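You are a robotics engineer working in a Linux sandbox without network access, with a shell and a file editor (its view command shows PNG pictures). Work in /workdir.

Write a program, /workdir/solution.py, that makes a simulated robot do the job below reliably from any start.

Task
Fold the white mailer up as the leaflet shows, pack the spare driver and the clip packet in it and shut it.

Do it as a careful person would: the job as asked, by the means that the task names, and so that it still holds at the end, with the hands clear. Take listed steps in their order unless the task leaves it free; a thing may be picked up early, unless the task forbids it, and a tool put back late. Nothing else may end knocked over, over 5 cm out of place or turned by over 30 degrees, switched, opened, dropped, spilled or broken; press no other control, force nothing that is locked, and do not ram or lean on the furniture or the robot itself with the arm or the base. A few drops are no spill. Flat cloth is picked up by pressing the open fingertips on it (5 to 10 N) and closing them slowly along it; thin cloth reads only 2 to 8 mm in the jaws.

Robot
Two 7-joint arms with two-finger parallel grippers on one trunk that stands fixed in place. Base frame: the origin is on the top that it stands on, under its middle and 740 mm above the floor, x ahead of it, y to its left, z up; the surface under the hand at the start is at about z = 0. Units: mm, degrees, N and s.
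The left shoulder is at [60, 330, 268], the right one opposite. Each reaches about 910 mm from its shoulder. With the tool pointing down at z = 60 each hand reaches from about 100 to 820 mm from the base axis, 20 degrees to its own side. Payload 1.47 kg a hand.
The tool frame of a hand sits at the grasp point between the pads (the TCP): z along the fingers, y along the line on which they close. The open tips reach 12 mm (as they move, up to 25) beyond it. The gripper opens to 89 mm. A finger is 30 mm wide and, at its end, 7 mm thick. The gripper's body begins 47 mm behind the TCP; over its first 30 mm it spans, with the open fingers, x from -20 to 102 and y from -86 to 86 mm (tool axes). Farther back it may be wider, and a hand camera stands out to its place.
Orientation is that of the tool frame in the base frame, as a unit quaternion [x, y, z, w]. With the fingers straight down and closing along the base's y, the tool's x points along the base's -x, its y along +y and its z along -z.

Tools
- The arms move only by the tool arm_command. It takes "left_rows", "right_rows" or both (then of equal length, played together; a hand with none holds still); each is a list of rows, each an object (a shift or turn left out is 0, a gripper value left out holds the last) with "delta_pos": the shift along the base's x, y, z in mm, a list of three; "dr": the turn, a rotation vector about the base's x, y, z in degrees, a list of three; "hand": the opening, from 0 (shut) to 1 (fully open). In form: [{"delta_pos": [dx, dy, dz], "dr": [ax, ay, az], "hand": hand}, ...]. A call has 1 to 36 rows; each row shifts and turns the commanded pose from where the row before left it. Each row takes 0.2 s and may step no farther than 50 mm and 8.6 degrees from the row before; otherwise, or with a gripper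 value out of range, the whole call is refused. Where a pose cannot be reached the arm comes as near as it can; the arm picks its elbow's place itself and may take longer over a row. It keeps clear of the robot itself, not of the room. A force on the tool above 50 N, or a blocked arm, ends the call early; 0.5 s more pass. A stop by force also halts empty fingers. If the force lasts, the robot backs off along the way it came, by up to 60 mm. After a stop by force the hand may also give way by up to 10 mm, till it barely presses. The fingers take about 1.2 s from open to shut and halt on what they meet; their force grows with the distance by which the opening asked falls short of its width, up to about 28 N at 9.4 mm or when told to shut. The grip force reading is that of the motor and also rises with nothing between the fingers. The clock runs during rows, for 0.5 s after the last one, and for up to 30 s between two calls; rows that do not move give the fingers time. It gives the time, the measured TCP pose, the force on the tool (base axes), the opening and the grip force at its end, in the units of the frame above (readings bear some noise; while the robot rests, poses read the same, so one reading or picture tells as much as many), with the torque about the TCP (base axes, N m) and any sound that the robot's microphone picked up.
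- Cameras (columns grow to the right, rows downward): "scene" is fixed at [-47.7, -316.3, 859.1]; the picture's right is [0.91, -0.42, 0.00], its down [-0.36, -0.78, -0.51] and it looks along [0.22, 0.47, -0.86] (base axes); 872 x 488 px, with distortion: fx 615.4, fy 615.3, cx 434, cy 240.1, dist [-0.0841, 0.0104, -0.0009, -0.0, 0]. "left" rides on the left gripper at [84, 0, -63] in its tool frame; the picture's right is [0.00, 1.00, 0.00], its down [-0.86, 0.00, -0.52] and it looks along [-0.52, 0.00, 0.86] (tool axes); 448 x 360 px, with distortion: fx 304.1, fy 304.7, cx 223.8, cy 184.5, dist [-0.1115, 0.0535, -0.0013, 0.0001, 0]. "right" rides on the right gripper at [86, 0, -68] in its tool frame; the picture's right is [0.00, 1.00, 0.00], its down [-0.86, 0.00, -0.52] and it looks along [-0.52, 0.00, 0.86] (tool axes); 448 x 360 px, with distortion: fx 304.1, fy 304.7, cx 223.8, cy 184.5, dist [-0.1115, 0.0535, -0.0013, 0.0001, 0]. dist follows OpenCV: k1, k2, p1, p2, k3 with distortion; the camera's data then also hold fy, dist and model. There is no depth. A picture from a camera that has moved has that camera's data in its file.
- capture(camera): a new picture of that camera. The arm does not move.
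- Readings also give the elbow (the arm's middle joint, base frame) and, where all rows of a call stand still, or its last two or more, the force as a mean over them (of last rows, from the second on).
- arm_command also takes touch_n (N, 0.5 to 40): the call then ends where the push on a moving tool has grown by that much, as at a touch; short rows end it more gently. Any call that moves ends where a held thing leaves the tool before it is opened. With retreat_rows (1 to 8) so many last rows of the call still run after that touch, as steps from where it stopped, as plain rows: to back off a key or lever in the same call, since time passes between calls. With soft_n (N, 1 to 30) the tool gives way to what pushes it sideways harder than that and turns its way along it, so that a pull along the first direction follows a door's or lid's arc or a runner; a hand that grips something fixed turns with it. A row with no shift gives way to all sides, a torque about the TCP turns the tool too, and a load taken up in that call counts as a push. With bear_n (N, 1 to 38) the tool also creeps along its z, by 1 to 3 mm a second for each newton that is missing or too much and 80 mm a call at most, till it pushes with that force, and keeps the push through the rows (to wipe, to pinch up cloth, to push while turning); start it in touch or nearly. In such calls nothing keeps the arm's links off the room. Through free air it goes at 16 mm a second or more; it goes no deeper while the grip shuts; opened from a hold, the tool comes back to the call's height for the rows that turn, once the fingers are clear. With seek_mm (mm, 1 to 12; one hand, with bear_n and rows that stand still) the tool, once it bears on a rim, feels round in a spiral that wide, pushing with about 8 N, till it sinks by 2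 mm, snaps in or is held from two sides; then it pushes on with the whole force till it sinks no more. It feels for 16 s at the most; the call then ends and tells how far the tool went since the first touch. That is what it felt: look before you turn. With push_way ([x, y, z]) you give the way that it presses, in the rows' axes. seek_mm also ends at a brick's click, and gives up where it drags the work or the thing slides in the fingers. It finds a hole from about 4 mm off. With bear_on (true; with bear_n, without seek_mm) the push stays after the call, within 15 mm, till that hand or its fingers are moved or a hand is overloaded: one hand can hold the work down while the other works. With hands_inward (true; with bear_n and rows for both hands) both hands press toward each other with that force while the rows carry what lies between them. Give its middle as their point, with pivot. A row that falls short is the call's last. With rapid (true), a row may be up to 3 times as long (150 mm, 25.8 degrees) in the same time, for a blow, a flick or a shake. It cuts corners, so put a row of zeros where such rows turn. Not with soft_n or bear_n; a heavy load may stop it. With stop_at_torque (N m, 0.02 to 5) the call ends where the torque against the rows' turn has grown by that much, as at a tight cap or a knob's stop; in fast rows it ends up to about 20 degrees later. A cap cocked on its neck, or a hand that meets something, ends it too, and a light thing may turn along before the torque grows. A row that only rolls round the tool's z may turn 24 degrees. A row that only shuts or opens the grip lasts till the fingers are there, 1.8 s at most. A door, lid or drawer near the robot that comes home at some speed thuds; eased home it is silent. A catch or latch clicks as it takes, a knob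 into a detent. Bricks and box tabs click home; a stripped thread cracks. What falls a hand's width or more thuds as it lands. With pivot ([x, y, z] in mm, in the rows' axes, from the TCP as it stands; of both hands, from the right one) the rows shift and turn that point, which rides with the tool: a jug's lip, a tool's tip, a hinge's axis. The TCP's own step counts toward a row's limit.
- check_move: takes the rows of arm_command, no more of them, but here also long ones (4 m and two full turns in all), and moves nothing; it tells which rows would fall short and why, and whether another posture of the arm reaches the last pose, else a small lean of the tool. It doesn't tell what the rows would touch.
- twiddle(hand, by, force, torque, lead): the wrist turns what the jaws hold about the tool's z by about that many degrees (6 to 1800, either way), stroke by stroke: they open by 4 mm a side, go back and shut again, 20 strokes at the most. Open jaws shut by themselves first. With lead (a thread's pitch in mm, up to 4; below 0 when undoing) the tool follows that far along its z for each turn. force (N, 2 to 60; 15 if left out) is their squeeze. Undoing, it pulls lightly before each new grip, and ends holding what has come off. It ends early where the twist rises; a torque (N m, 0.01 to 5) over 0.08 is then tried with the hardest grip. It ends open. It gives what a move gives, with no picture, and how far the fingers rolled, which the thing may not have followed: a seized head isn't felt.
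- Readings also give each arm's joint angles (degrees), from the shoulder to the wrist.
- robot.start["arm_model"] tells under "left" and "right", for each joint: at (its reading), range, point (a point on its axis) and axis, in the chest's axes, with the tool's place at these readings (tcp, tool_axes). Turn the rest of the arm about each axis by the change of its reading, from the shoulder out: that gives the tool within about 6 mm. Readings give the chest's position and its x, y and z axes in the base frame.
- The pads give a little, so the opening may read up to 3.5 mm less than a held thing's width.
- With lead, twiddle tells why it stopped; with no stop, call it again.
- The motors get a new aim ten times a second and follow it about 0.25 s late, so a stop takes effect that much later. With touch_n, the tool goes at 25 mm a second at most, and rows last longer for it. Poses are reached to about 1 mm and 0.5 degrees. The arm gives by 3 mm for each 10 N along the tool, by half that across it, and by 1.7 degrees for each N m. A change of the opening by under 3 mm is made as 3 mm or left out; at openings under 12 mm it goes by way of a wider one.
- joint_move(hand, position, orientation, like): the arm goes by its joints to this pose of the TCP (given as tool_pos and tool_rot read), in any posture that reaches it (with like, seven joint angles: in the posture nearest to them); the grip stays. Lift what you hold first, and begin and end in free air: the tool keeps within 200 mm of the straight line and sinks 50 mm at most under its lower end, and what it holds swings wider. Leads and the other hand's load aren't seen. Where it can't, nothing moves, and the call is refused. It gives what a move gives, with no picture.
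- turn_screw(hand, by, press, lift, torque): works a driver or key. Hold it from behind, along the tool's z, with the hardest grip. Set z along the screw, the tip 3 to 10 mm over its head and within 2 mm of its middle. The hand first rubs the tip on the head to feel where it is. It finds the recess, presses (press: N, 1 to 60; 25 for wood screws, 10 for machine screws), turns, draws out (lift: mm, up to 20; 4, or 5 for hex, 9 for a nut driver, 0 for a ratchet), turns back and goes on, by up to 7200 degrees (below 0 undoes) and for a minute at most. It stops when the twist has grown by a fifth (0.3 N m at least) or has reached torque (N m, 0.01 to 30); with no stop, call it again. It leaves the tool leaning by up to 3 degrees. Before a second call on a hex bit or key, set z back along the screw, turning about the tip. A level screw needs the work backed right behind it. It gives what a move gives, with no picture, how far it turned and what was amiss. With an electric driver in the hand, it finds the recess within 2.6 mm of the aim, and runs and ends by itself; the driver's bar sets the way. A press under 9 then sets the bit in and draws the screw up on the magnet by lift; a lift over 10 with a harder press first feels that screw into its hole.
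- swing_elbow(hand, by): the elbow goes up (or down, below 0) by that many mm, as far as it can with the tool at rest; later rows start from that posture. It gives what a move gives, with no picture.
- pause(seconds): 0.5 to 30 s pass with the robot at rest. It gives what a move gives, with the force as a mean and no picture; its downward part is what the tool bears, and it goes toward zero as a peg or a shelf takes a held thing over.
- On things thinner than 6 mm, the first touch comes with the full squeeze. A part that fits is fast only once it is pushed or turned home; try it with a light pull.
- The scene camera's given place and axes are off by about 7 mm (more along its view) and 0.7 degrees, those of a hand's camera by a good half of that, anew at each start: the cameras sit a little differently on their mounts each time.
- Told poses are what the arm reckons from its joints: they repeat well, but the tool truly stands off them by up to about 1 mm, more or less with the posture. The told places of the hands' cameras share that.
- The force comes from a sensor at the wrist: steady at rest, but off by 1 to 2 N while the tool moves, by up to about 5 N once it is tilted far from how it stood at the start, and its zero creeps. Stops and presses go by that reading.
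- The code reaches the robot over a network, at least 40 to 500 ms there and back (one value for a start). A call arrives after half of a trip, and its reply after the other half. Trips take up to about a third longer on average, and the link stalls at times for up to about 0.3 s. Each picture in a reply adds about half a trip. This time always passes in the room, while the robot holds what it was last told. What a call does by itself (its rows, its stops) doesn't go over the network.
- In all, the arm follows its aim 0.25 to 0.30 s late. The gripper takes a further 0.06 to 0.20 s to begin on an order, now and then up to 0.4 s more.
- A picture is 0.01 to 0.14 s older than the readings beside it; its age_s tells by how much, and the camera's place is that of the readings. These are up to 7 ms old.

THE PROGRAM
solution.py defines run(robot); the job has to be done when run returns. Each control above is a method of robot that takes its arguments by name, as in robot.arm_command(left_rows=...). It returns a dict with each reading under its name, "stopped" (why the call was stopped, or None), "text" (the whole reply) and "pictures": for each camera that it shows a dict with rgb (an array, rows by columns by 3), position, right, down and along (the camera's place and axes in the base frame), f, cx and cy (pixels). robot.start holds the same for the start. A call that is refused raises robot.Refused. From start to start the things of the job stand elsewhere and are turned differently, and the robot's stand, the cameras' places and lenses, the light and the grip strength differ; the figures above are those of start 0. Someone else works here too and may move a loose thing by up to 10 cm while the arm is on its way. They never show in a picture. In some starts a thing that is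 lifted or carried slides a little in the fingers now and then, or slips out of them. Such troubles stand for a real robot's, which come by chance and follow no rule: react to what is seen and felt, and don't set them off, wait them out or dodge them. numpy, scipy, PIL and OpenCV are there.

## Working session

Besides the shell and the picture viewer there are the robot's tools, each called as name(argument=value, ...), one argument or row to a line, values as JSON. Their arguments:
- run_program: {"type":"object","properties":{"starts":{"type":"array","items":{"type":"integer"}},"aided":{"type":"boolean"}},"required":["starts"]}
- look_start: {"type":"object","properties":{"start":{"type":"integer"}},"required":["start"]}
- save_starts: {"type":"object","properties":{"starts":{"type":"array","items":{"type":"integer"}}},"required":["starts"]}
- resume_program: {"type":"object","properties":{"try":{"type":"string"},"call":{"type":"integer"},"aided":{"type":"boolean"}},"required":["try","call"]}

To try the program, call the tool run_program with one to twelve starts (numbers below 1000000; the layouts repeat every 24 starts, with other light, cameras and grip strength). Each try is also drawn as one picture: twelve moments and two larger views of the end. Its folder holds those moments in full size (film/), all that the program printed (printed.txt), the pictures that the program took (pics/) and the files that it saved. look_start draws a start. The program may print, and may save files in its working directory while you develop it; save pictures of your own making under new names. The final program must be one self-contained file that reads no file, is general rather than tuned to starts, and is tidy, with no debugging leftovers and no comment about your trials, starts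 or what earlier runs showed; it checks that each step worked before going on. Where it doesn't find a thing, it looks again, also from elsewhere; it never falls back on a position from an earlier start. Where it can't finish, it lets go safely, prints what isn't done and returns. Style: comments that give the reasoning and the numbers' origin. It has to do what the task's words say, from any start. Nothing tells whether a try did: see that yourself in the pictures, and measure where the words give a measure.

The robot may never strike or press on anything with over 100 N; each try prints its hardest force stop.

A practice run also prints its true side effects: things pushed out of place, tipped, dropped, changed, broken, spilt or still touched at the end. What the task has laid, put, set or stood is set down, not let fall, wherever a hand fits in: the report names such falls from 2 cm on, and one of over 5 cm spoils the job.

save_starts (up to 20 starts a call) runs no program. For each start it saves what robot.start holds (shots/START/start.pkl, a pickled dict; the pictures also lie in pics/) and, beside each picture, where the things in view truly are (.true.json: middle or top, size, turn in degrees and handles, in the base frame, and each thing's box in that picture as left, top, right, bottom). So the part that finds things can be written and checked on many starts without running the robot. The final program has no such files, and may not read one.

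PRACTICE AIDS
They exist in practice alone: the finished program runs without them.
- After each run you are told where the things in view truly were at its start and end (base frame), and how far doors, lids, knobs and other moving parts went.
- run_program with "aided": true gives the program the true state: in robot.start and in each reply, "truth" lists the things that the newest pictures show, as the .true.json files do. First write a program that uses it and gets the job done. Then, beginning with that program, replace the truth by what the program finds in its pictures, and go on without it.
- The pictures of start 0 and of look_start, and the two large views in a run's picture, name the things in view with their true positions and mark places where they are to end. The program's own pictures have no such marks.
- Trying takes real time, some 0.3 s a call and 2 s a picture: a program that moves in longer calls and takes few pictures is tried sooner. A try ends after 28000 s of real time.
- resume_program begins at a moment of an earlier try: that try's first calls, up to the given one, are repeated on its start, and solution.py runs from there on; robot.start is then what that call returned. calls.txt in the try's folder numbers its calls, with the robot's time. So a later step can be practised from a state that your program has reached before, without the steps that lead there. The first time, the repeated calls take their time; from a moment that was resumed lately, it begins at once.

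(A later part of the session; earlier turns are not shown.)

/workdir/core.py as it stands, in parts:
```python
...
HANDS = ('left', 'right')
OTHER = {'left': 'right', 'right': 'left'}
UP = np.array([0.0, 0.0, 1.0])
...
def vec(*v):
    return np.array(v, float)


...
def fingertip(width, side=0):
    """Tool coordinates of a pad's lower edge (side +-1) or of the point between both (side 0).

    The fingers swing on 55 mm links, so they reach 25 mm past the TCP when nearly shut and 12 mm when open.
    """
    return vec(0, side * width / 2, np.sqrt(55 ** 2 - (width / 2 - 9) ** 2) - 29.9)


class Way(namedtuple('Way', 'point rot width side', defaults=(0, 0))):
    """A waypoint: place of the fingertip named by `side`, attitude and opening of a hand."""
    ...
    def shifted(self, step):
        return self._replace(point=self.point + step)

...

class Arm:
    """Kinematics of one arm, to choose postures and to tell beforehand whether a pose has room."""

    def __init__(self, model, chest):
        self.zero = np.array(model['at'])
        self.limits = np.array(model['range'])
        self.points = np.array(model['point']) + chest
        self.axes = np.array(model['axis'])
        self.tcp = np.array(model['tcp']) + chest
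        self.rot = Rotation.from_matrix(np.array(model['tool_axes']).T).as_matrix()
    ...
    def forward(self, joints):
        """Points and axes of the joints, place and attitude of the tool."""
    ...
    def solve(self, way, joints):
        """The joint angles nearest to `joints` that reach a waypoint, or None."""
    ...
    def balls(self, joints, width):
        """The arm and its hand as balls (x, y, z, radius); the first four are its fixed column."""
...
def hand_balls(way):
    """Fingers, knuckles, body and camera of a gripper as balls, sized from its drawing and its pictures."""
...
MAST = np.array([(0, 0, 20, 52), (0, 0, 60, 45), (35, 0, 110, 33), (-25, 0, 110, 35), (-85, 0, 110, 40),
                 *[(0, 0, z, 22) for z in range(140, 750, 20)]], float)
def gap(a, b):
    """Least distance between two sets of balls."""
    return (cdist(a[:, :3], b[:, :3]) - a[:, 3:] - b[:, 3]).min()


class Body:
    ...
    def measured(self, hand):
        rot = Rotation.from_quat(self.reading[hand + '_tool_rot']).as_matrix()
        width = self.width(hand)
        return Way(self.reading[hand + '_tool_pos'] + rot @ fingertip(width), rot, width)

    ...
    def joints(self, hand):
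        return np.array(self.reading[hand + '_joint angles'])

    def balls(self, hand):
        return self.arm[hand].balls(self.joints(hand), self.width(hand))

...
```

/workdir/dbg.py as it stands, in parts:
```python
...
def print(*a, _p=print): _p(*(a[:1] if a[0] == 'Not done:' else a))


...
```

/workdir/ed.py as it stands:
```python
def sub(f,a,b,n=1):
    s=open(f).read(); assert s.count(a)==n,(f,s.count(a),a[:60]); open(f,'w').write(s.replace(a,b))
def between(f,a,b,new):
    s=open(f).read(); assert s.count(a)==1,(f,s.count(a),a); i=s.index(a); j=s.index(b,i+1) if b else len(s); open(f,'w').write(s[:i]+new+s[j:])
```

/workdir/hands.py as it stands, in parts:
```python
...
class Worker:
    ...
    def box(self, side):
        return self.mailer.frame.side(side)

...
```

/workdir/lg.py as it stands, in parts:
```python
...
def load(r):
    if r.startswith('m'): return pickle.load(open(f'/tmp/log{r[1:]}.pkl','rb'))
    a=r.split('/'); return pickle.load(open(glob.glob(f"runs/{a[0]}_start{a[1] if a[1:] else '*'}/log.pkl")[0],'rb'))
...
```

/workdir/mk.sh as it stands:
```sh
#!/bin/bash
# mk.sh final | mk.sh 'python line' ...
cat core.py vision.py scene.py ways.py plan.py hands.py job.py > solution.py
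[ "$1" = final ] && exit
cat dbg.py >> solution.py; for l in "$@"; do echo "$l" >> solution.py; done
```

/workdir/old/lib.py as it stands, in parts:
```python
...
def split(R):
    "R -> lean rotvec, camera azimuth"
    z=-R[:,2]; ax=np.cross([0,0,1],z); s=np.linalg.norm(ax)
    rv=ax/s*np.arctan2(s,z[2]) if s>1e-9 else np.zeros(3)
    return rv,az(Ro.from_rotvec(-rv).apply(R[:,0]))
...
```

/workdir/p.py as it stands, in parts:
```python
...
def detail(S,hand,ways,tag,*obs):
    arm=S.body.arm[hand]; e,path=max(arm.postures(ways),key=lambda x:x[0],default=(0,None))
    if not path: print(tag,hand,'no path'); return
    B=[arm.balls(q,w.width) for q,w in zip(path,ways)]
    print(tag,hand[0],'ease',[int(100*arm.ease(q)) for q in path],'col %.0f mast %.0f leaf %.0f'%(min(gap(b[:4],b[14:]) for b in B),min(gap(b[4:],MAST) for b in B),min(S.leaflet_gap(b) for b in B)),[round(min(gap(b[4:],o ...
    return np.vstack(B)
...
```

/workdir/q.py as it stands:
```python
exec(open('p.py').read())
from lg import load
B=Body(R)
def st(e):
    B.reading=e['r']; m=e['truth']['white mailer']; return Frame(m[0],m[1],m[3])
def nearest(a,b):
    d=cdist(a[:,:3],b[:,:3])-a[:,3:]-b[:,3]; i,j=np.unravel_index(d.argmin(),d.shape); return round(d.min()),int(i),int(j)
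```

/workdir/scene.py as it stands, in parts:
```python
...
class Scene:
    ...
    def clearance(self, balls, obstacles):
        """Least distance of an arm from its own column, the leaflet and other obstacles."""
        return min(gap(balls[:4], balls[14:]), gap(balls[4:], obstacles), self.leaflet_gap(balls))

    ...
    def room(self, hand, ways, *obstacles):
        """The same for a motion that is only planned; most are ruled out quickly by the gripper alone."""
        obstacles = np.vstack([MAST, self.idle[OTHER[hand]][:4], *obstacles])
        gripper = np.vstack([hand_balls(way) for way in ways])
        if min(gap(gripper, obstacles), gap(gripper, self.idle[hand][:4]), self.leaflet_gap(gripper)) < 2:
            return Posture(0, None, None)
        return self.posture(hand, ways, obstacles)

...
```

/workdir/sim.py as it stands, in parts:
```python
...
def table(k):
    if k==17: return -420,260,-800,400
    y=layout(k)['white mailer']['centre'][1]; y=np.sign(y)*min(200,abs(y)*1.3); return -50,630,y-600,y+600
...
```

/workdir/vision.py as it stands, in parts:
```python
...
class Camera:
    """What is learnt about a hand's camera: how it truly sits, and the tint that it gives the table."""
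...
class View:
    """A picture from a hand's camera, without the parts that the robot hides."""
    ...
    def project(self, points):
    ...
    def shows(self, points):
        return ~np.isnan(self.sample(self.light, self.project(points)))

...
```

View /workdir/pics/m.png

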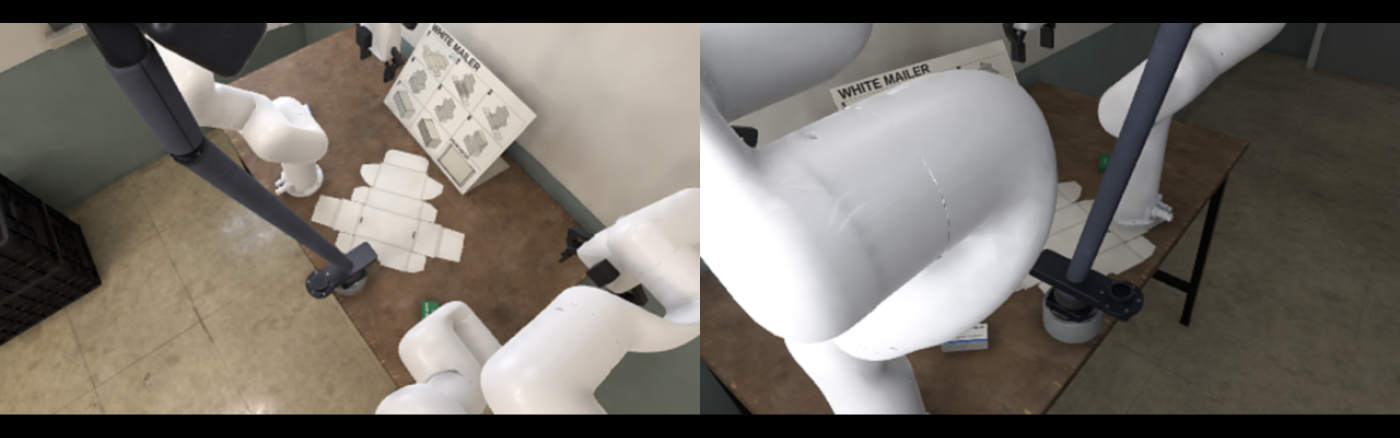

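```bash
cd /workdir && python3 - <<'E'
from ed import *
between('core.py','    def balls(self, joints, width):','def hand_balls','''    def balls(self, joints, width):
        """The arm and its hand as balls (x, y, z, radius). The housings of joints 2, 4 and 6 bulge along their axes."""
        points, axes, tcp, rot = self.forward(joints)
        shoulder, elbow, wrist = points[1::2]
        bulges = points[1::2] - np.sign(shoulder[1]) * axes[1::2] * vec(68, 65, 36)[:, None]
        upper = axes[2] * np.sign(axes[2] @ (elbow - shoulder))
        fore = axes[4] * np.sign(axes[4] @ (wrist - elbow))
        head = tcp - rot[:, 2] * 247
        links = ((shoulder * vec(1, 1, 0), shoulder, 56, 5), (bulges[0], shoulder + upper * 170, 50, 4),
                 (shoulder + upper * 230, elbow, 46, 3), (bulges[1], wrist - fore * 180, 45, 5),
                 (wrist - fore * 130, bulges[2], 41, 4), (wrist, head, 45, 3), (head, tcp - rot[:, 2] * 125, 42, 4))
        arm = [np.c_[np.linspace(a, b, n), np.full(n, r)] for a, b, r, n in links]
        return np.vstack(arm + [hand_balls(Way(tcp + rot @ fingertip(width), rot, width))])


''')
E
cat > x.py <<'E'
exec(open('q.py').read())
import glob,json
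for h in HANDS: print(B.arm[h].forward(vec(0,0,0,90,0,90,0))[1][1::2].ravel())
ims=[]
for s in(29,32):
    L=load(f'040/{s}')['log']; st(L[-2]); f=sorted(glob.glob(f'runs/040_start{s}/pics/*scene.png'))[-1]; im=cv2.imread(f); c=json.load(open(f[:-3]+'json')); c={k:np.array(v) if isinstance(v,list) else v for k,v in c.items()}; c['rgb']=im
    v=View(c,Camera(),np.zeros((0,4)))
    for h in HANDS:
        for b in B.balls(h):
            d=(b[:3]-v.eye)@v.axes[:,2]
            if d>100: cv2.circle(im,v.project(b[:3]).astype(int).tolist(),int(c['f']*b[3]/d),(0,0,255),1)
    ims.append(im)
cv2.imwrite('pics/m.png',cv2.resize(np.hstack(ims),None,fx=.8,fy=.8,interpolation=cv2.INTER_AREA))
E
python3 x.py
```

```text
[-0.  1.  0. -0.  1.  0. -0.  1. -0.]
[ 0.  1.  0.  0.  1.  0.  0.  1. -0.]
```

View /workdir/pics/m.png

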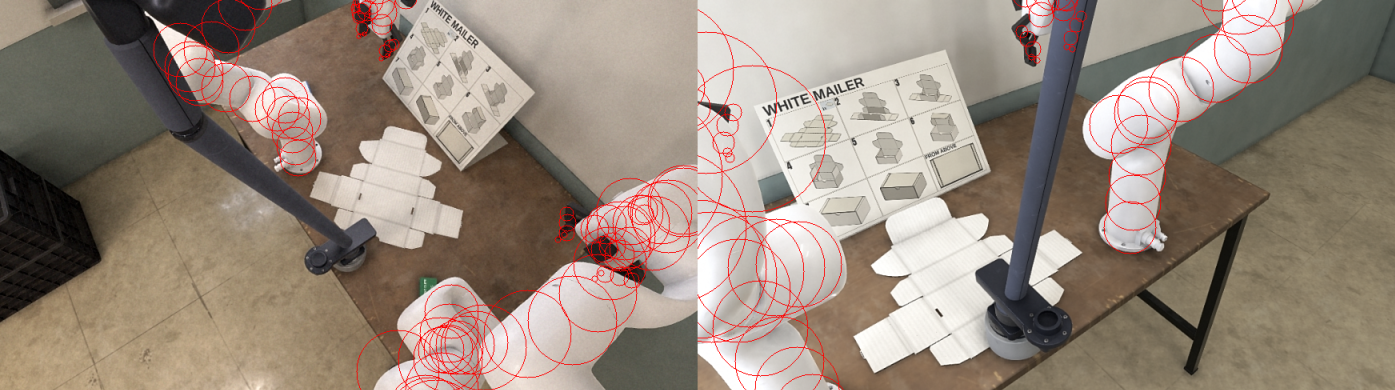

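```bash
cd /workdir && sed -i 's/axes\[1::2\] \* vec(68, 65, 36)/axes[1::2] * vec(68, -65, 36)/' core.py && cat > x.py <<'E'
exec(open('q.py').read())
import glob,json
C=[]
for d in glob.glob('shots/*/start.pkl'):
    r=pickle.load(open(d,'rb')); B.reading=r; v=View(r['pictures']['scene'],Camera(),np.zeros((0,4)))
    for h in HANDS:
        b=B.balls(h); C.append((v.shows(b[9:24,:3]).sum(),np.linalg.norm(b[11,:3]-v.eye),d,v,b))
ims=[]
for n,_,d,v,bb in sorted(C,key=lambda c:-c[0]-c[1]/1000)[:3]:
    im=cv2.cvtColor(v.rgb.astype(np.uint8),cv2.COLOR_RGB2BGR); print(n,d)
    for b in bb[5:28]: cv2.circle(im,v.project(b[:3]).astype(int).tolist(),int(v.picture['f']*b[3]/((b[:3]-v.eye)@v.axes[:,2])),(0,0,255),1)
    x=int(np.clip(v.project(bb[9:24,:3])[:,0].mean()-250,0,372)); ims.append(im[:,x:x+500])
cv2.imwrite('pics/m.png',np.hstack(ims))
E
python3 x.py
```

```text
15 shots/1/start.pkl
15 shots/1/start.pkl
15 shots/15/start.pkl
```

View /workdir/pics/m.png

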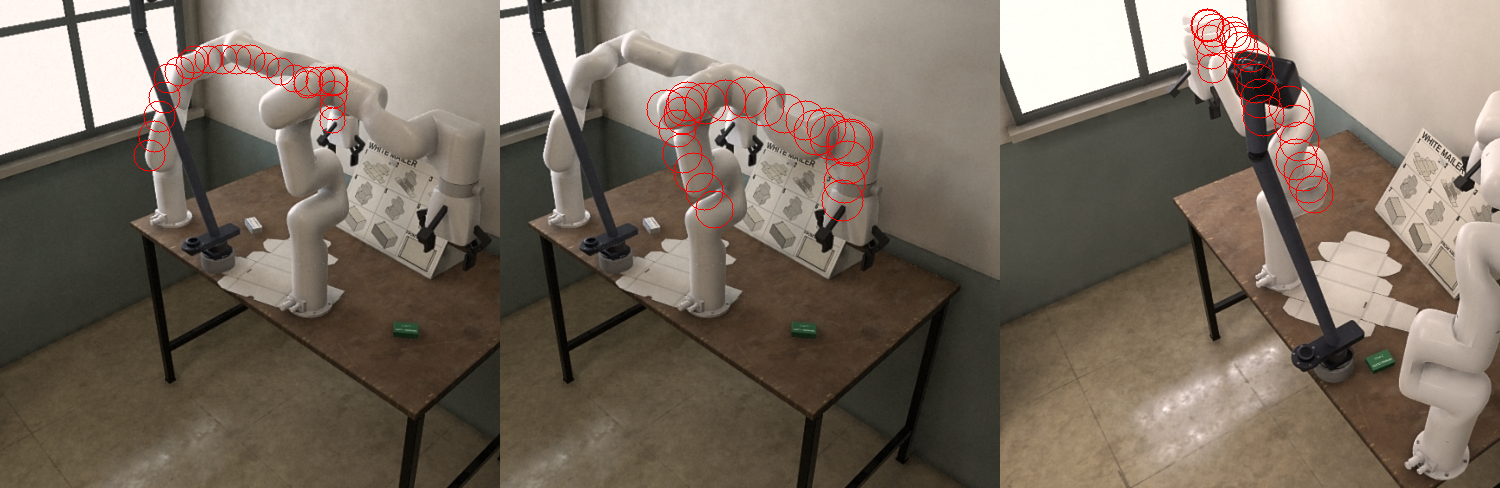

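```bash
cd /workdir && cat > x.py <<'E'
exec(open('q.py').read())
r=pickle.load(open('shots/1/start.pkl','rb')); B.reading=r; v=View(r['pictures']['scene'],Camera(),np.zeros((0,4)))
im=cv2.resize(cv2.cvtColor((255*(v.rgb/255)**.75).astype(np.uint8),cv2.COLOR_RGB2BGR),None,fx=3,fy=3,interpolation=cv2.INTER_CUBIC); P=lambda p:(v.project(p)*3+1).astype(int).tolist(); A=[]
for h in HANDS:
    p,a,t,_=B.arm[h].forward(B.joints(h)); print(B.joints(h),p[1:].round().tolist(),v.eye)
    for i in(1,3,5):
        cv2.line(im,P(p[i]),P(p[i]+a[i]*100),(0,0,255),1); cv2.line(im,P(p[i]),P(p[i]-a[i]*100),(255,0,0),1); A.append(P(p[i]))
    for i in(2,4,6): cv2.line(im,P(p[i]-a[i]*300),P(p[i]+a[i]*300),(0,200,0),1)
A=np.array(A); cv2.imwrite('pics/m.png',im[30:800,A[:,0].min()-90:A[:,0].max()+230])
E
python3 x.py
```

```text
[  39.9   18.8    6.8   92.2   -2.3   69.2 -132.8] [[60.0, 330.0, 268.0], [132.0, 269.0, 545.0], [166.0, 233.0, 529.0], [405.0, -20.0, 479.0], [405.0, -20.0, 479.0], [457.0, -75.0, 382.0]] [ -888.1 -1298.6  1023.1]
[-86.7 -15.1  -1.9 114.4  -0.6  80.8  91.6] [[60.0, -330.0, 268.0], [56.0, -254.0, 551.0], [57.0, -304.0, 565.0], [66.0, -655.0, 586.0], [66.0, -655.0, 586.0], [67.0, -731.0, 489.0]] [ -888.1 -1298.6  1023.1]
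```

View /workdir/pics/m.png

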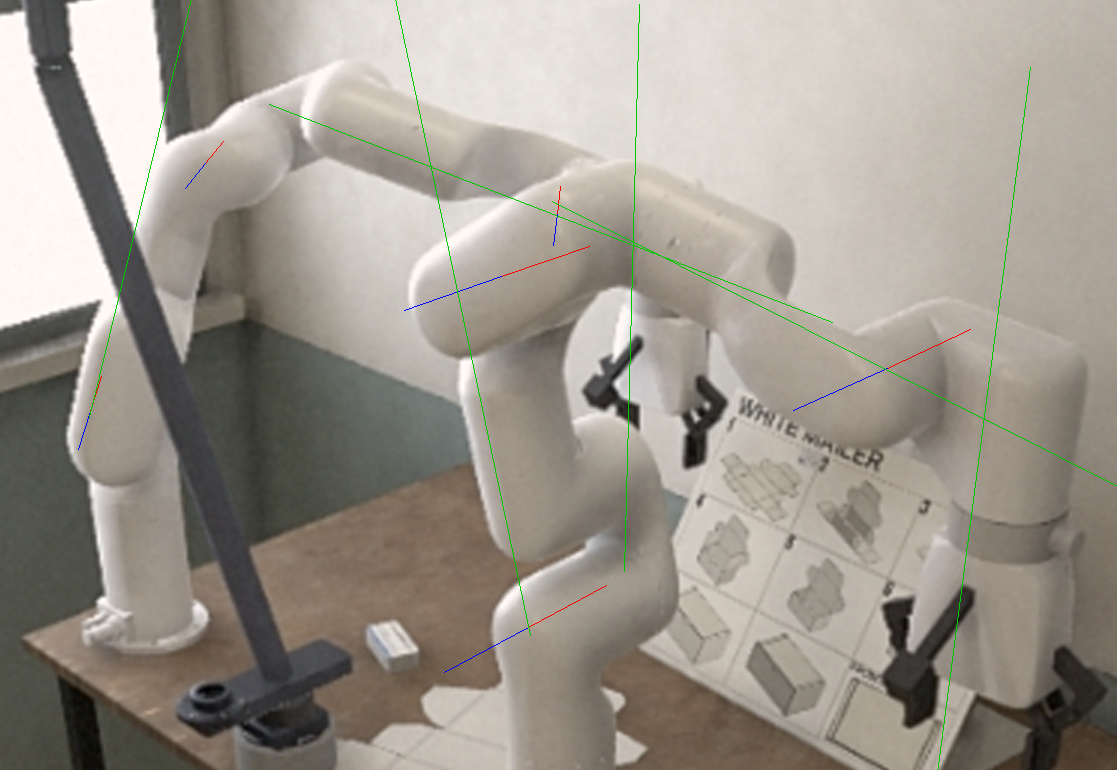

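```bash
cd /workdir && python3 - <<'E'
from ed import *
between('core.py','    def balls(self, joints, width):','def hand_balls','''    def balls(self, joints, width):
        """The arm and its hand as balls (x, y, z, radius), sized from pictures: the links are cranked sideways."""
        points, axes, tcp, rot = self.forward(joints)
        shoulder, elbow, wrist = points[1::2]
        first, second, third = -np.sign(shoulder[1]) * axes[1::2]
        upper = axes[2] * np.sign(axes[2] @ (elbow - shoulder))
        fore = axes[4] * np.sign(axes[4] @ (wrist - elbow))
        head = tcp - rot[:, 2] * 247
        corners = ((shoulder, 5), (shoulder + first * 122, 2), (shoulder + first * 122 + upper * 110, 2),
                   (shoulder + upper * 120, 2), (elbow - second * 45, 4), (elbow + second * 122, 3),
                   (wrist + second * 100 - fore * 200, 3), (wrist - fore * 160, 2), (wrist - third * 45, 3), (head, 3),
                   (tcp - rot[:, 2] * 125, 3))
        chain = [shoulder * vec(1, 1, 0)]
        for corner, count in corners:
            chain += list(chain[-1] + (corner - chain[-1]) * np.arange(1, count + 1)[:, None] / count)
        radii = np.r_[65, np.linspace(48, 42, len(chain) - 1)]
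        return np.vstack([np.c_[chain, radii], hand_balls(Way(tcp + rot @ fingertip(width), rot, width))])


''')
sub('core.py','''class Arm:
''','''# Which of an arm's balls make up its fixed column, its shoulder, and the parts from the forearm on.
COLUMN, SHOULDER, FOREARM = slice(6), slice(11), slice(23, None)
MOVING = slice(6, None)


class Arm:
''')
sub('scene.py','min(gap(balls[:4], balls[14:]), gap(balls[4:], obstacles)','min(gap(balls[SHOULDER], balls[FOREARM]), gap(balls[MOVING], obstacles)')
sub('scene.py','its own column','its own shoulder')
sub('scene.py','[OTHER[hand]][:4]','[OTHER[hand]][COLUMN]')
sub('scene.py','self.idle[hand][:4]','self.idle[hand][COLUMN]')
sub('p.py','gap(b[:4],b[14:])','gap(b[SHOULDER],b[FOREARM])'); sub('p.py','b[4:]','b[6:]',2)
E
grep -n '\[:4\]\|\[4:\|\[14:' *.py | cut -c1-250
cat > x.py <<'E'
exec(open('q.py').read())
r=pickle.load(open('shots/1/start.pkl','rb')); B.reading=r; v=View(r['pictures']['scene'],Camera(),np.zeros((0,4)))
im=cv2.resize(cv2.cvtColor((255*(v.rgb/255)**.75).astype(np.uint8),cv2.COLOR_RGB2BGR),None,fx=2.5,fy=2.5,interpolation=cv2.INTER_CUBIC); P=lambda p:(v.project(p)*2.5+1).astype(int).tolist(); A=[]
for h in HANDS:
    for b in B.balls(h): cv2.circle(im,P(b[:3]),int(2.5*v.picture['f']*b[3]/((b[:3]-v.eye)@v.axes[:,2])),(0,0,255) if h=='right' else (255,0,0),1); A.append(P(b[:3]))
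A=np.array(A); cv2.imwrite('pics/m.png',im[50:690,A[:,0].min()-50:A[:,0].max()+70])
for s,n in((29,25),(31,27),(32,100),(45,112)):
    L=load(f'040/{s}')['log']; e=L[n-1]; st(e); h=e['extra'].split()[0]; o=B.balls(OTHER[h]); w=B.measured(h); q=B.arm[h].solve(w.shifted(UP*(33 if n>50 else -33)),B.joints(h))
    print(s,nearest(B.balls(h),o),nearest(B.arm[h].balls(q,w.width),o))
for s in(24,25,32,35,45):
    L=load(f'040/{s}')['log']; G=[]; H=[]; M=[]
    for e in L:
        if 'left_tool_pos' in e['r']:
            st(e); G.append((*nearest(B.balls('left'),B.balls('right')),e['n']))
            for h in HANDS: b=B.balls(h); H.append(nearest(b[SHOULDER],b[FOREARM])); M.append(nearest(b[6:],MAST))
    print(s,sorted(G)[:3],min(H),min(M))
E
python3 x.py
```

```text
p.py:26:    for tag,ways in zip('ear side wing front'.split(),([*ears[0][::2], *ears[1][3::2]], [pry, *roll_ways(box)[4::3]], wing_ways(box)[::3],[edge_way(hinge_frame(box.side(-side), 'front', -32, -90), 71, 0)])):
plan.py:27:        motions = [([*ears[0][::2], *ears[1][3::2]], pin), ([pry, *roll_ways(box)[4::3]], clamp),
sim.py:129:            s.note(h+' column',gap(B[h][:4],B[h][14:]),10); s.note(h+' pole',gap(np.array([[0,0,z,55. if z<130 else 22] for z in range(0,700,30)]),B[h]),15)
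solution.py:804:        return min(gap(balls[:4], balls[14:]), gap(balls[4:], obstacles), self.leaflet_gap(balls))
solution.py:821:        obstacles = np.vstack([MAST, self.idle[OTHER[hand]][:4], *obstacles])
solution.py:823:        if min(gap(gripper, obstacles), gap(gripper, self.idle[hand][:4]), self.leaflet_gap(gripper)) < 2:
solution.py:1080:        motions = [([*ears[0][::2], *ears[1][3::2]], pin), ([pry, *roll_ways(box)[4::3]], clamp),
29 (-7, 38, 7) (-15, 49, 7)
31 (-18, 36, 7) (-32, 37, 7)
32 (22, 29, 21) (21, 29, 21)
45 (21, 29, 21) (24, 30, 21)
24 [(66, 37, 7, 53), (69, 37, 7, 39), (78, 9, 48, 9)] (72, 0, 17) (8, 15, 20)
25 [(50, 48, 37, 46), (69, 44, 40, 71), (72, 44, 42, 74)] (41, 9, 0) (24, 23, 10)
32 [(13, 49, 39, 98), (14, 49, 39, 97), (15, 49, 39, 99)] (70, 5, 2) (60, 42, 2)
35 [(6, 39, 38, 190), (19, 21, 50, 178), (23, 49, 39, 90)] (22, 9, 0) (35, 42, 1)
45 [(13, 39, 37, 70), (13, 39, 49, 109), (13, 39, 49, 110)] (72, 10, 0) (14, 15, 20)
```

View /workdir/pics/m.png

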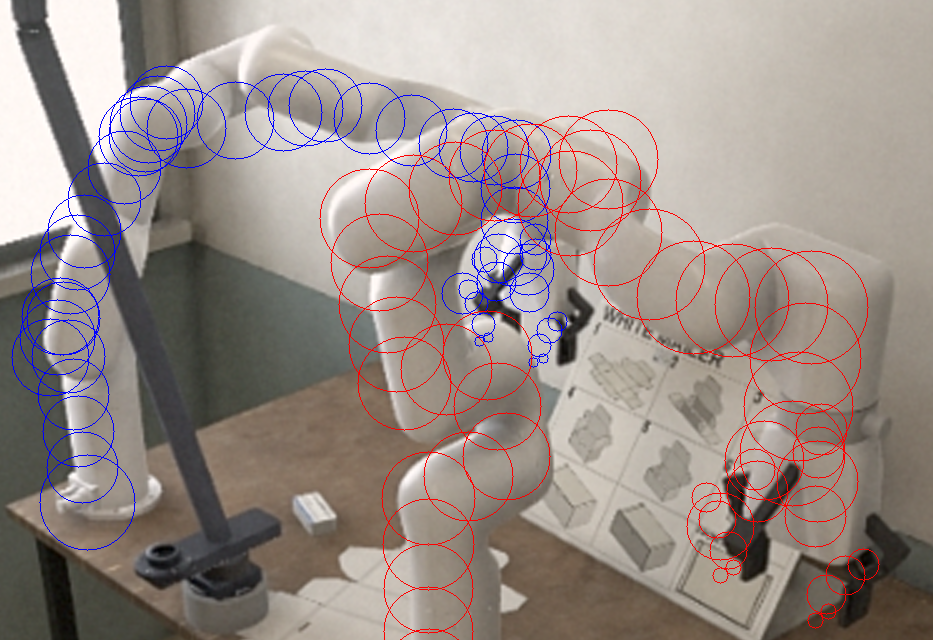

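```bash
cd /workdir && python3 - <<'E'
from ed import *
between('core.py','        corners = ((shoulder, 5)','        chain = [','''        corners = ((shoulder, 5), (shoulder + first * 100, 2), (shoulder + first * 100 + upper * 110, 2),
                   (shoulder + upper * 115, 2), (shoulder + upper * 230, 2), (elbow, 1), (elbow - second * 72, 1),
                   (wrist - fore * 250, 3), (wrist - fore * 150, 2), (wrist - fore * 100 - third * 72, 1),
                   (wrist - third * 78, 2), (wrist, 1), (head, 2), (tcp - rot[:, 2] * 125, 3))
''')
sub('core.py','slice(23, None)','slice(20, None)')
sub('sim.py','gap(B[h][:4],B[h][14:])','gap(B[h][SHOULDER],B[h][FOREARM])')
sub('x.py','(v.project(p)*2.5+1)','(v.project(p)*2.5+(19,-9))')
E
python3 x.py
```

```text
29 (9, 35, 7) (-10, 46, 7)
31 (-6, 34, 7) (-19, 34, 7)
32 (19, 35, 24) (16, 34, 24)
45 (18, 41, 24) (22, 41, 24)
24 [(81, 34, 7, 53), (83, 34, 7, 39), (97, 9, 45, 9)] (72, 0, 17) (61, 39, 2)
25 [(50, 45, 34, 46), (54, 24, 23, 72), (57, 24, 23, 71)] (30, 6, 2) (24, 20, 10)
32 [(13, 46, 36, 98), (14, 46, 36, 97), (15, 46, 36, 99)] (32, 5, 2) (60, 39, 2)
35 [(6, 36, 35, 190), (23, 30, 25, 117), (23, 46, 36, 90)] (22, 9, 0) (35, 39, 1)
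45 [(2, 23, 26, 70), (2, 23, 26, 71), (3, 23, 27, 72)] (70, 10, 0) (53, 39, 2)
```

View /workdir/pics/m.png

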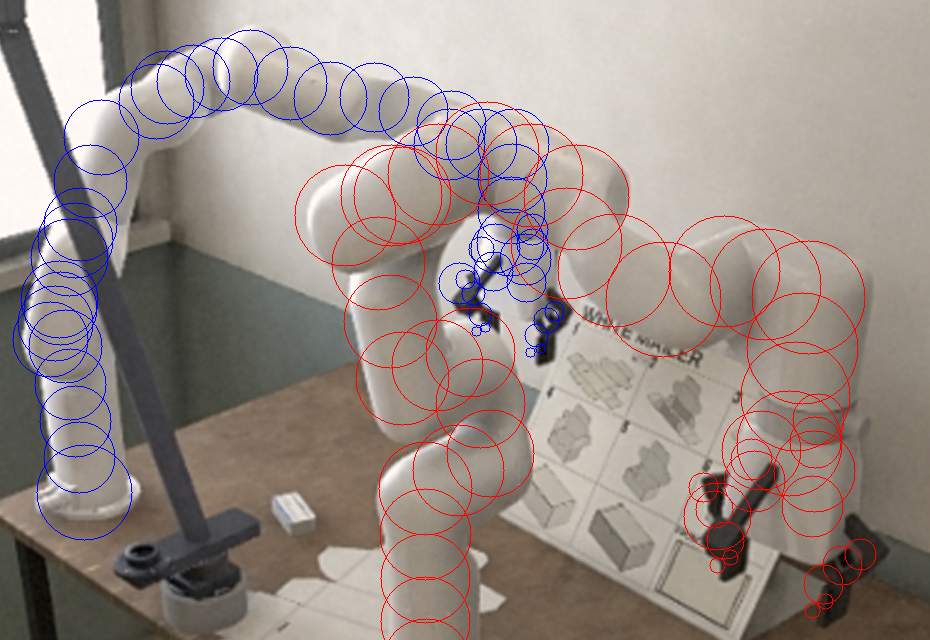

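```bash
cd /workdir && sed -i 's/(wrist, 1), (head, 2)/(wrist + third * 18, 2), (head, 2)/' core.py; python3 lg.py 040/35 186:207 | cut -c1-150 | sed 's/fold_front\///'; echo; python3 lg.py 040/35 222:245 | cut -c1-200
```

```text
186 pry/push L(29 6 6)f(-2 3 26)w0 R(31 -118 0)f(1 -7 1)w0 
187 pry/press L(29 6 6)f(-1 3 26)w0 R(31 -117 0)f(0 -11 1)w0 
188 L(28 6 6)f(-1 3 26)w0 R(31 -117 0)f(1 -12 3)w0 
189 L(28 6 6)f(-1 3 26)w0 R(31 -117 0)f(0 -13 1)w0 
190 pry L(29 5 6)f(-1 4 26)w0 R(29 -87 53)f(6 -10 10)w0 fw=59 
191 L(29 5 6)f(-1 4 25)w0 R(28 -126 68)f(1 0 0)w0 fw=26 
192 hover/rise R(32 -122 68)f(1 0 0)w0 wm=301 2 2 -90 0 
193 swing/swing R(32 -123 68)f(1 0 0)w0 
194 hover/grip R(32 -122 68)f(1 0 0)w0 
195 picture
196 pin/hold L(-160 -2 14)f(1 1 1)w64 R(32 -123 68)f(1 0 0)w0 
197 L(-160 -3 6)f(-1 -2 7)w65 R(32 -123 68)f(1 0 0)w0 
198 hold/push L(-160 -2 6)f(0 -5 26)w68 R(32 -122 68)f(0 0 0)w0 
199 hold/press L(-160 -2 6)f(-1 -5 31)w67 R(32 -122 68)f(1 0 0)w0 
200 L(-160 -3 6)f(-1 -3 30)w67 R(32 -122 68)f(1 0 0)w0 
201 L(-160 -4 6)f(1 -2 29)w66 R(32 -122 68)f(1 0 0)w0 
202 fold_front L(-159 -6 6)f(1 0 25)w66 R(26 -81 41)f(0 -4 2)w0 wm=319 4 2 -85 0 fw=74 
203 L(-159 -6 5)f(0 0 25)w66 R(29 -44 30)f(0 -2 3)w0 fw=119 
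204 wait L(-159 -6 5)f(0 0 25)w66 R(29 -43 30)f(0 -2 3)w0 
205 fold_front L(-159 -6 5)f(0 0 25)w66 R(25 -105 81)f(1 0 0)w0 fw=68 
206 hover/rise L(-159 -6 5)f(0 0 25)w66 
207 swing/swing L(-159 -6 5)f(0 0 25)w66 

222 picture
223 hover/grip L(-159 -6 5)f(0 0 24)w66 
224 swing/swing L(-159 -6 5)f(0 1 25)w66 
225 picture
226 pin/hold L(-159 -6 5)f(0 0 24)w66 R(159 -3 15)f(1 0 0)w64 
227 L(-159 -6 5)f(0 1 24)w66 R(160 -3 7)f(1 -3 6)w64 
228 hold/push L(-159 -6 5)f(0 1 24)w66 R(160 -2 6)f(-1 -7 24)w66 
229 hold/press L(-159 -6 5)f(0 1 24)w66 R(160 -2 6)f(1 -4 27)w66 
230 L(-159 -6 5)f(0 1 24)w66 R(160 -3 6)f(1 -4 29)w66 
231 L(-159 -6 5)f(0 1 24)w66 R(160 -3 6)f(1 -3 31)w67 
232 hover/rise L(-161 -12 72)f(1 0 1)w64 R(160 -3 6)f(2 -2 7)w63 stopped in row 3 (left hand): the held thing left the tool; the commanded pose is now the measured one
233 R(160 -3 5)f(1 -4 35)w68 l=513 -87 133 -91 0 
234 hover/grip R(160 -3 5)f(1 -5 34)w68 
235 swing/swing R(160 -3 5)f(1 -4 34)w68 
236 fold_ears/travel L(-146 -85 16)f(1 0 1)w0 R(160 -3 5)f(1 -5 34)w68 
237 fold_ears L(-134 -75 20)f(0 0 1)w0 R(98 -30 -5)f(2 -1 5)w66 wm=362 -61 2 -94 0 bw=66 lbe=2 lfe=6 fw=64 stopped in row 12 (right hand): the held thing left the tool; the commanded pose is now the m
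238 L(-134 -76 20)f(-15 -3 8)w0 R(78 -30 -5)f(13 3 7)w67 wm=361 -84 2 -94 0 rbe=113 rfe=151 
239 fold_ears/wait L(-134 -76 20)f(-15 -2 7)w0 R(78 -30 -5)f(13 2 6)w67 
240 fold_ears L(-209 -99 8)f(0 0 1)w84 R(79 -29 -5)f(2 1 5)w66 wm=361 -80 2 -95 0 lfe=1 
241 L(-129 -34 21)f(0 0 1)w0 R(79 -28 -5)f(2 0 5)w66 
242 fold_ears/wait L(-129 -34 21)f(0 0 1)w0 R(80 -28 -5)f(2 0 5)w66 
243 fold_ears L(-229 -60 21)f(1 0 1)w0 R(79 -28 -5)f(2 1 5)w66 
244 hover/rise R(79 -28 -5)f(2 1 5)w66 
245 swing/swing R(79 -28 -5)f(2 0 5)w66 
```

```bash
cd /workdir && ls runs/040_start35/pics | wc -l; ls runs/040_start35/pics/*.png | tail -4 | tr '\n' ' '; ls runs/040_start35/ runs/040_start35/film | tr '\n' ' '; cat > x.py <<'E'
exec(open('q.py').read())
L=load('040/35')['log']
for e in L[229:239]:
    st(e); print(e['n'],e['r']['time'],e['r']['right_tool_pos'],B.measured('right').rot[:,2]*57,e['r']['right_torque'],e['r']['right_grip_force'],e['truth']['white mailer'],'white mailer' in e['fresh'],len(e['fresh']))
E
python3 x.py
```

```text
66
runs/040_start35/pics/262_right.png runs/040_start35/pics/265_right.png runs/040_start35/pics/289_left.png runs/040_start35/pics/294_scene.png runs/040_start35/: calls.txt film film.png log.pkl pics printed.txt solution.py  runs/040_start35/film: 00_0s.png 01_28s.png 02_53s.png 03_76s.png 04_100s.png 05_129s.png 06_161s.png 07_204s.png 08_255s.png 09_317s.png 10_394s.png 11_464s.png 230 409.1 [330.6, -160.1, 24.9] [ -1.1  13.6 -55.3] [-0.24, 0.42, -0.06] 11.0 (319.0, 4.0, 2.0, -85.0, 0) True 16
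231 410.0 [330.1, -160.1, 24.7] [ -0.8  13.6 -55.4] [-0.24, 0.33, -0.1] 11.8 (319.0, 4.0, 2.0, -85.0, 0) True 16
232 411.6 [330.2, -160.3, 26.1] [ -0.8  13.3 -55.4] [-0.02, 0.18, 0.0] 1.9 (319.0, 4.0, 2.0, -85.0, 0) True 16
233 413.3 [329.6, -159.9, 24.0] [ -0.4  13.4 -55.4] [-0.29, 0.3, -0.08] 14.9 (319.0, 4.0, 2.0, -85.0, 0) True 16
234 415.2 [329.6, -159.9, 24.0] [ -0.4  13.4 -55.4] [-0.28, 0.28, -0.09] 14.9 (319.0, 4.0, 2.0, -85.0, 0) True 16
235 416.8 [329.6, -159.9, 24.0] [ -0.4  13.4 -55.4] [-0.29, 0.3, -0.08] 15.1 (319.0, 4.0, 2.0, -85.0, 0) True 16
236 418.9 [329.6, -159.9, 24.0] [ -0.4  13.4 -55.4] [-0.28, 0.29, -0.07] 14.4 (319.0, 4.0, 2.0, -85.0, 0) True 16
237 422.4 [325.6, -160.9, 14.3] [ -1.2  13.7 -55.3] [0.01, 0.01, 0.02] 0.4 (362.0, -61.0, 2.0, -94.0, 0) True 16
238 423.7 [326.3, -164.7, 14.3] [ -1.2  13.6 -55.3] [0.05, 0.09, 0.2] 1.7 (361.0, -84.0, 2.0, -94.0, 0) True 16
239 427.3 [326.1, -164.8, 14.1] [ -1.   13.7 -55.3] [0.12, 0.02, 0.17] 2.1 (361.0, -84.0, 2.0, -94.0, 0) True 16
```

```bash
cd /workdir
./mk.sh "
def run(robot):
    j = Job(robot); b = j.body
    for w, n in ((60, 24), (44, 24), (28, 24), (60, 14), (60, 42)):
        way = Frame(350, -220, -90).way(0, 0, 0, 0, width=w); j.hover('right', way); j.hold('right', way, n); o = []
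        def rec(): o.append('z%.0f f%.0f/%.0f t%.2f w%.0f' % (b.measured('right').point[2], b.force('right')[0], b.force('right')[2], b.reading['right_torque'][2], b.width('right')))
        rec(); a = b.aim['right']
        try:
            b.go('right', swung(a, a.point, UP * 8)); rec(); b.go('right', a.shifted(vec(0, 10, 0))); rec(); b.go('right', a.shifted(vec(10, 10, 0))); rec()
        except Trouble as e: o.append(str(e)[:30])
        print(w, n, *o, sep=' | '); j.rise('right')
"
```

```text
(no output)
```

run_program(
  starts=[42],
  aided=true,
)

```text
start 42: the program crashed; ended at 18 s after 13 calls; force stops 0; side effects: dispatch bench is still touched; picture: runs/041_start42/film.png
truly, at the start (base frame, mm): white mailer middle [21.0, 174.0, 2.0], turned -107.0 degrees; spare driver middle [150.0, 465.0, 11.0], turned 75.0 degrees; clip packet middle [187.0, -109.0, 9.0], turned 120.0 degrees; leaflet middle [424.0, 259.0, 133.0], turned -92.0 degrees; white mailer tuck flap middle [246.0, 107.0, 2.0], turned to -0.0 degrees (shut 90.0, open 0.0); white mailer lid middle [174.0, 129.0, 2.0], turned to -0.0 degrees (shut 90.0, open 0.0); white mailer right lid wing middle [146.0, 38.0, 2.0], turned to 0.0 degrees (shut 90.0, open 0.0)
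truly, at the end (base frame, mm): white mailer middle [21.0, 174.0, 2.0], turned -107.0 degrees; spare driver middle [150.0, 465.0, 11.0], turned 75.0 degrees; clip packet middle [187.0, -109.0, 9.0], turned 120.0 degrees; white mailer right lid wing middle [146.0, 38.0, 2.0], turned to 0.0 degrees (shut 90.0, open 0.0); white mailer tuck flap middle [246.0, 107.0, 2.0], turned to -0.0 degrees (shut 90.0, open 0.0); white mailer lid middle [174.0, 129.0, 2.0], turned to -0.0 degrees (shut 90.0, open 0.0); white mailer right inner wall middle [-32.0, -2.0, 2.0], turned to -0.0 degrees (shut 90.0, open 0.0); white mailer right wall top middle [-22.0, 31.0, 2.0], turned to -0.0 degrees (shut 90.0, open 0.0)
truly, parts that move: white mailer tuck flap turns from 90 (shut) to 0 (open) degrees: -0 at the start, -0 to -0 on the way, -0 at the end; white mailer lid turns from 90 (shut) to 0 (open) degrees: -0 at the start, -0 to -0 on the way, -0 at the end; white mailer right lid wing turns from 90 (shut) to 0 (open) degrees: 0 at the start, 0 to 0 on the way, 0 at the end; white mailer right inner wall turns from 90 (shut) to 0 (open) degrees: -0 at the start, -0 to -0 on the way, -0 at the end; white mailer right wall top turns from 90 (shut) to 0 (open) degrees: -0 at the start, -0 to -0 on the way, -0 at the end
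Traceback (most recent call last):
  File "solution.py", line 1977, in run
    print(w, n, *o, sep=' | '); j.rise('right')
    ~~~~~^^^^^^^^^^^^^^^^^^^^^
TypeError: print() got an unexpected keyword argument 'sep'
```

```bash
cd /workdir && sed -i "s/print(w, n, \*o, sep=' | ')/print(w, n, ' | '.join(o))/" solution.py
```

```text
(no output)
```

run_program(
  starts=[42],
  aided=true,
)

```text
start 42: the program ran to its end; ended at 83 s after 72 calls; force stops 0; side effects: none; picture: runs/042_start42/film.png
truly, at the start (base frame, mm): white mailer middle [21.0, 174.0, 2.0], turned -107.0 degrees; spare driver middle [150.0, 465.0, 11.0], turned 75.0 degrees; clip packet middle [187.0, -109.0, 9.0], turned 120.0 degrees; leaflet middle [424.0, 259.0, 133.0], turned -92.0 degrees; white mailer tuck flap middle [246.0, 107.0, 2.0], turned to -0.0 degrees (shut 90.0, open 0.0); white mailer lid middle [174.0, 129.0, 2.0], turned to -0.0 degrees (shut 90.0, open 0.0); white mailer right lid wing middle [146.0, 38.0, 2.0], turned to 0.0 degrees (shut 90.0, open 0.0)
truly, at the end (base frame, mm): white mailer middle [21.0, 174.0, 2.0], turned -107.0 degrees; spare driver middle [150.0, 465.0, 11.0], turned 75.0 degrees; white mailer inside top [25.0, 173.0, 3.0], turned -107.0 degrees; clip packet middle [187.0, -109.0, 9.0], turned 120.0 degrees; white mailer right lid wing middle [146.0, 38.0, 2.0], turned to 0.0 degrees (shut 90.0, open 0.0); white mailer tuck flap middle [246.0, 107.0, 2.0], turned to -0.0 degrees (shut 90.0, open 0.0)
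truly, parts that move: white mailer tuck flap turns from 90 (shut) to 0 (open) degrees: -0 at the start, -0 to -0 on the way, -0 at the end; white mailer lid turns from 90 (shut) to 0 (open) degrees: -0 at the start, -0 to -0 on the way, -0 at the end; white mailer right lid wing turns from 90 (shut) to 0 (open) degrees: 0 at the start, 0 to 0 on the way, 0 at the end; white mailer right inner wall turns from 90 (shut) to 0 (open) degrees: -0 at the start, -0 to -0 on the way, -0 at the end; white mailer right wall top turns from 90 (shut) to 0 (open) degrees: -0 at the start, -0 to -0 on the way, -0 at the end
60 24 z-0 f-3/24 t0.02 w62 | z-0 f-4/23 t-0.46 w63 | z-2 f0/19 t-0.04 w63 | z-2 f-9/25 t0.12 w63
44 24 z-0 f-3/24 t0.00 w46 | z-0 f-4/24 t-0.39 w46 | z-1 f-1/24 t0.03 w46 | z-0 f-9/29 t0.24 w46
28 24 z-0 f-2/23 t0.03 w29 | z-0 f-4/24 t-0.28 w29 | z-0 f-2/26 t0.10 w29 | z-0 f-14/33 t0.22 w31
60 14 z-0 f-2/15 t-0.02 w61 | z-0 f-2/15 t-0.29 w61 | z-0 f0/16 t0.07 w61 | z-0 f-10/20 t0.12 w63
60 42 z-1 f-5/40 t-0.03 w65 | z-2 f-6/37 t-0.41 w66 | z-13 f0/10 t-0.03 w66 | z-16 f-3/8 t0.01 w64
```

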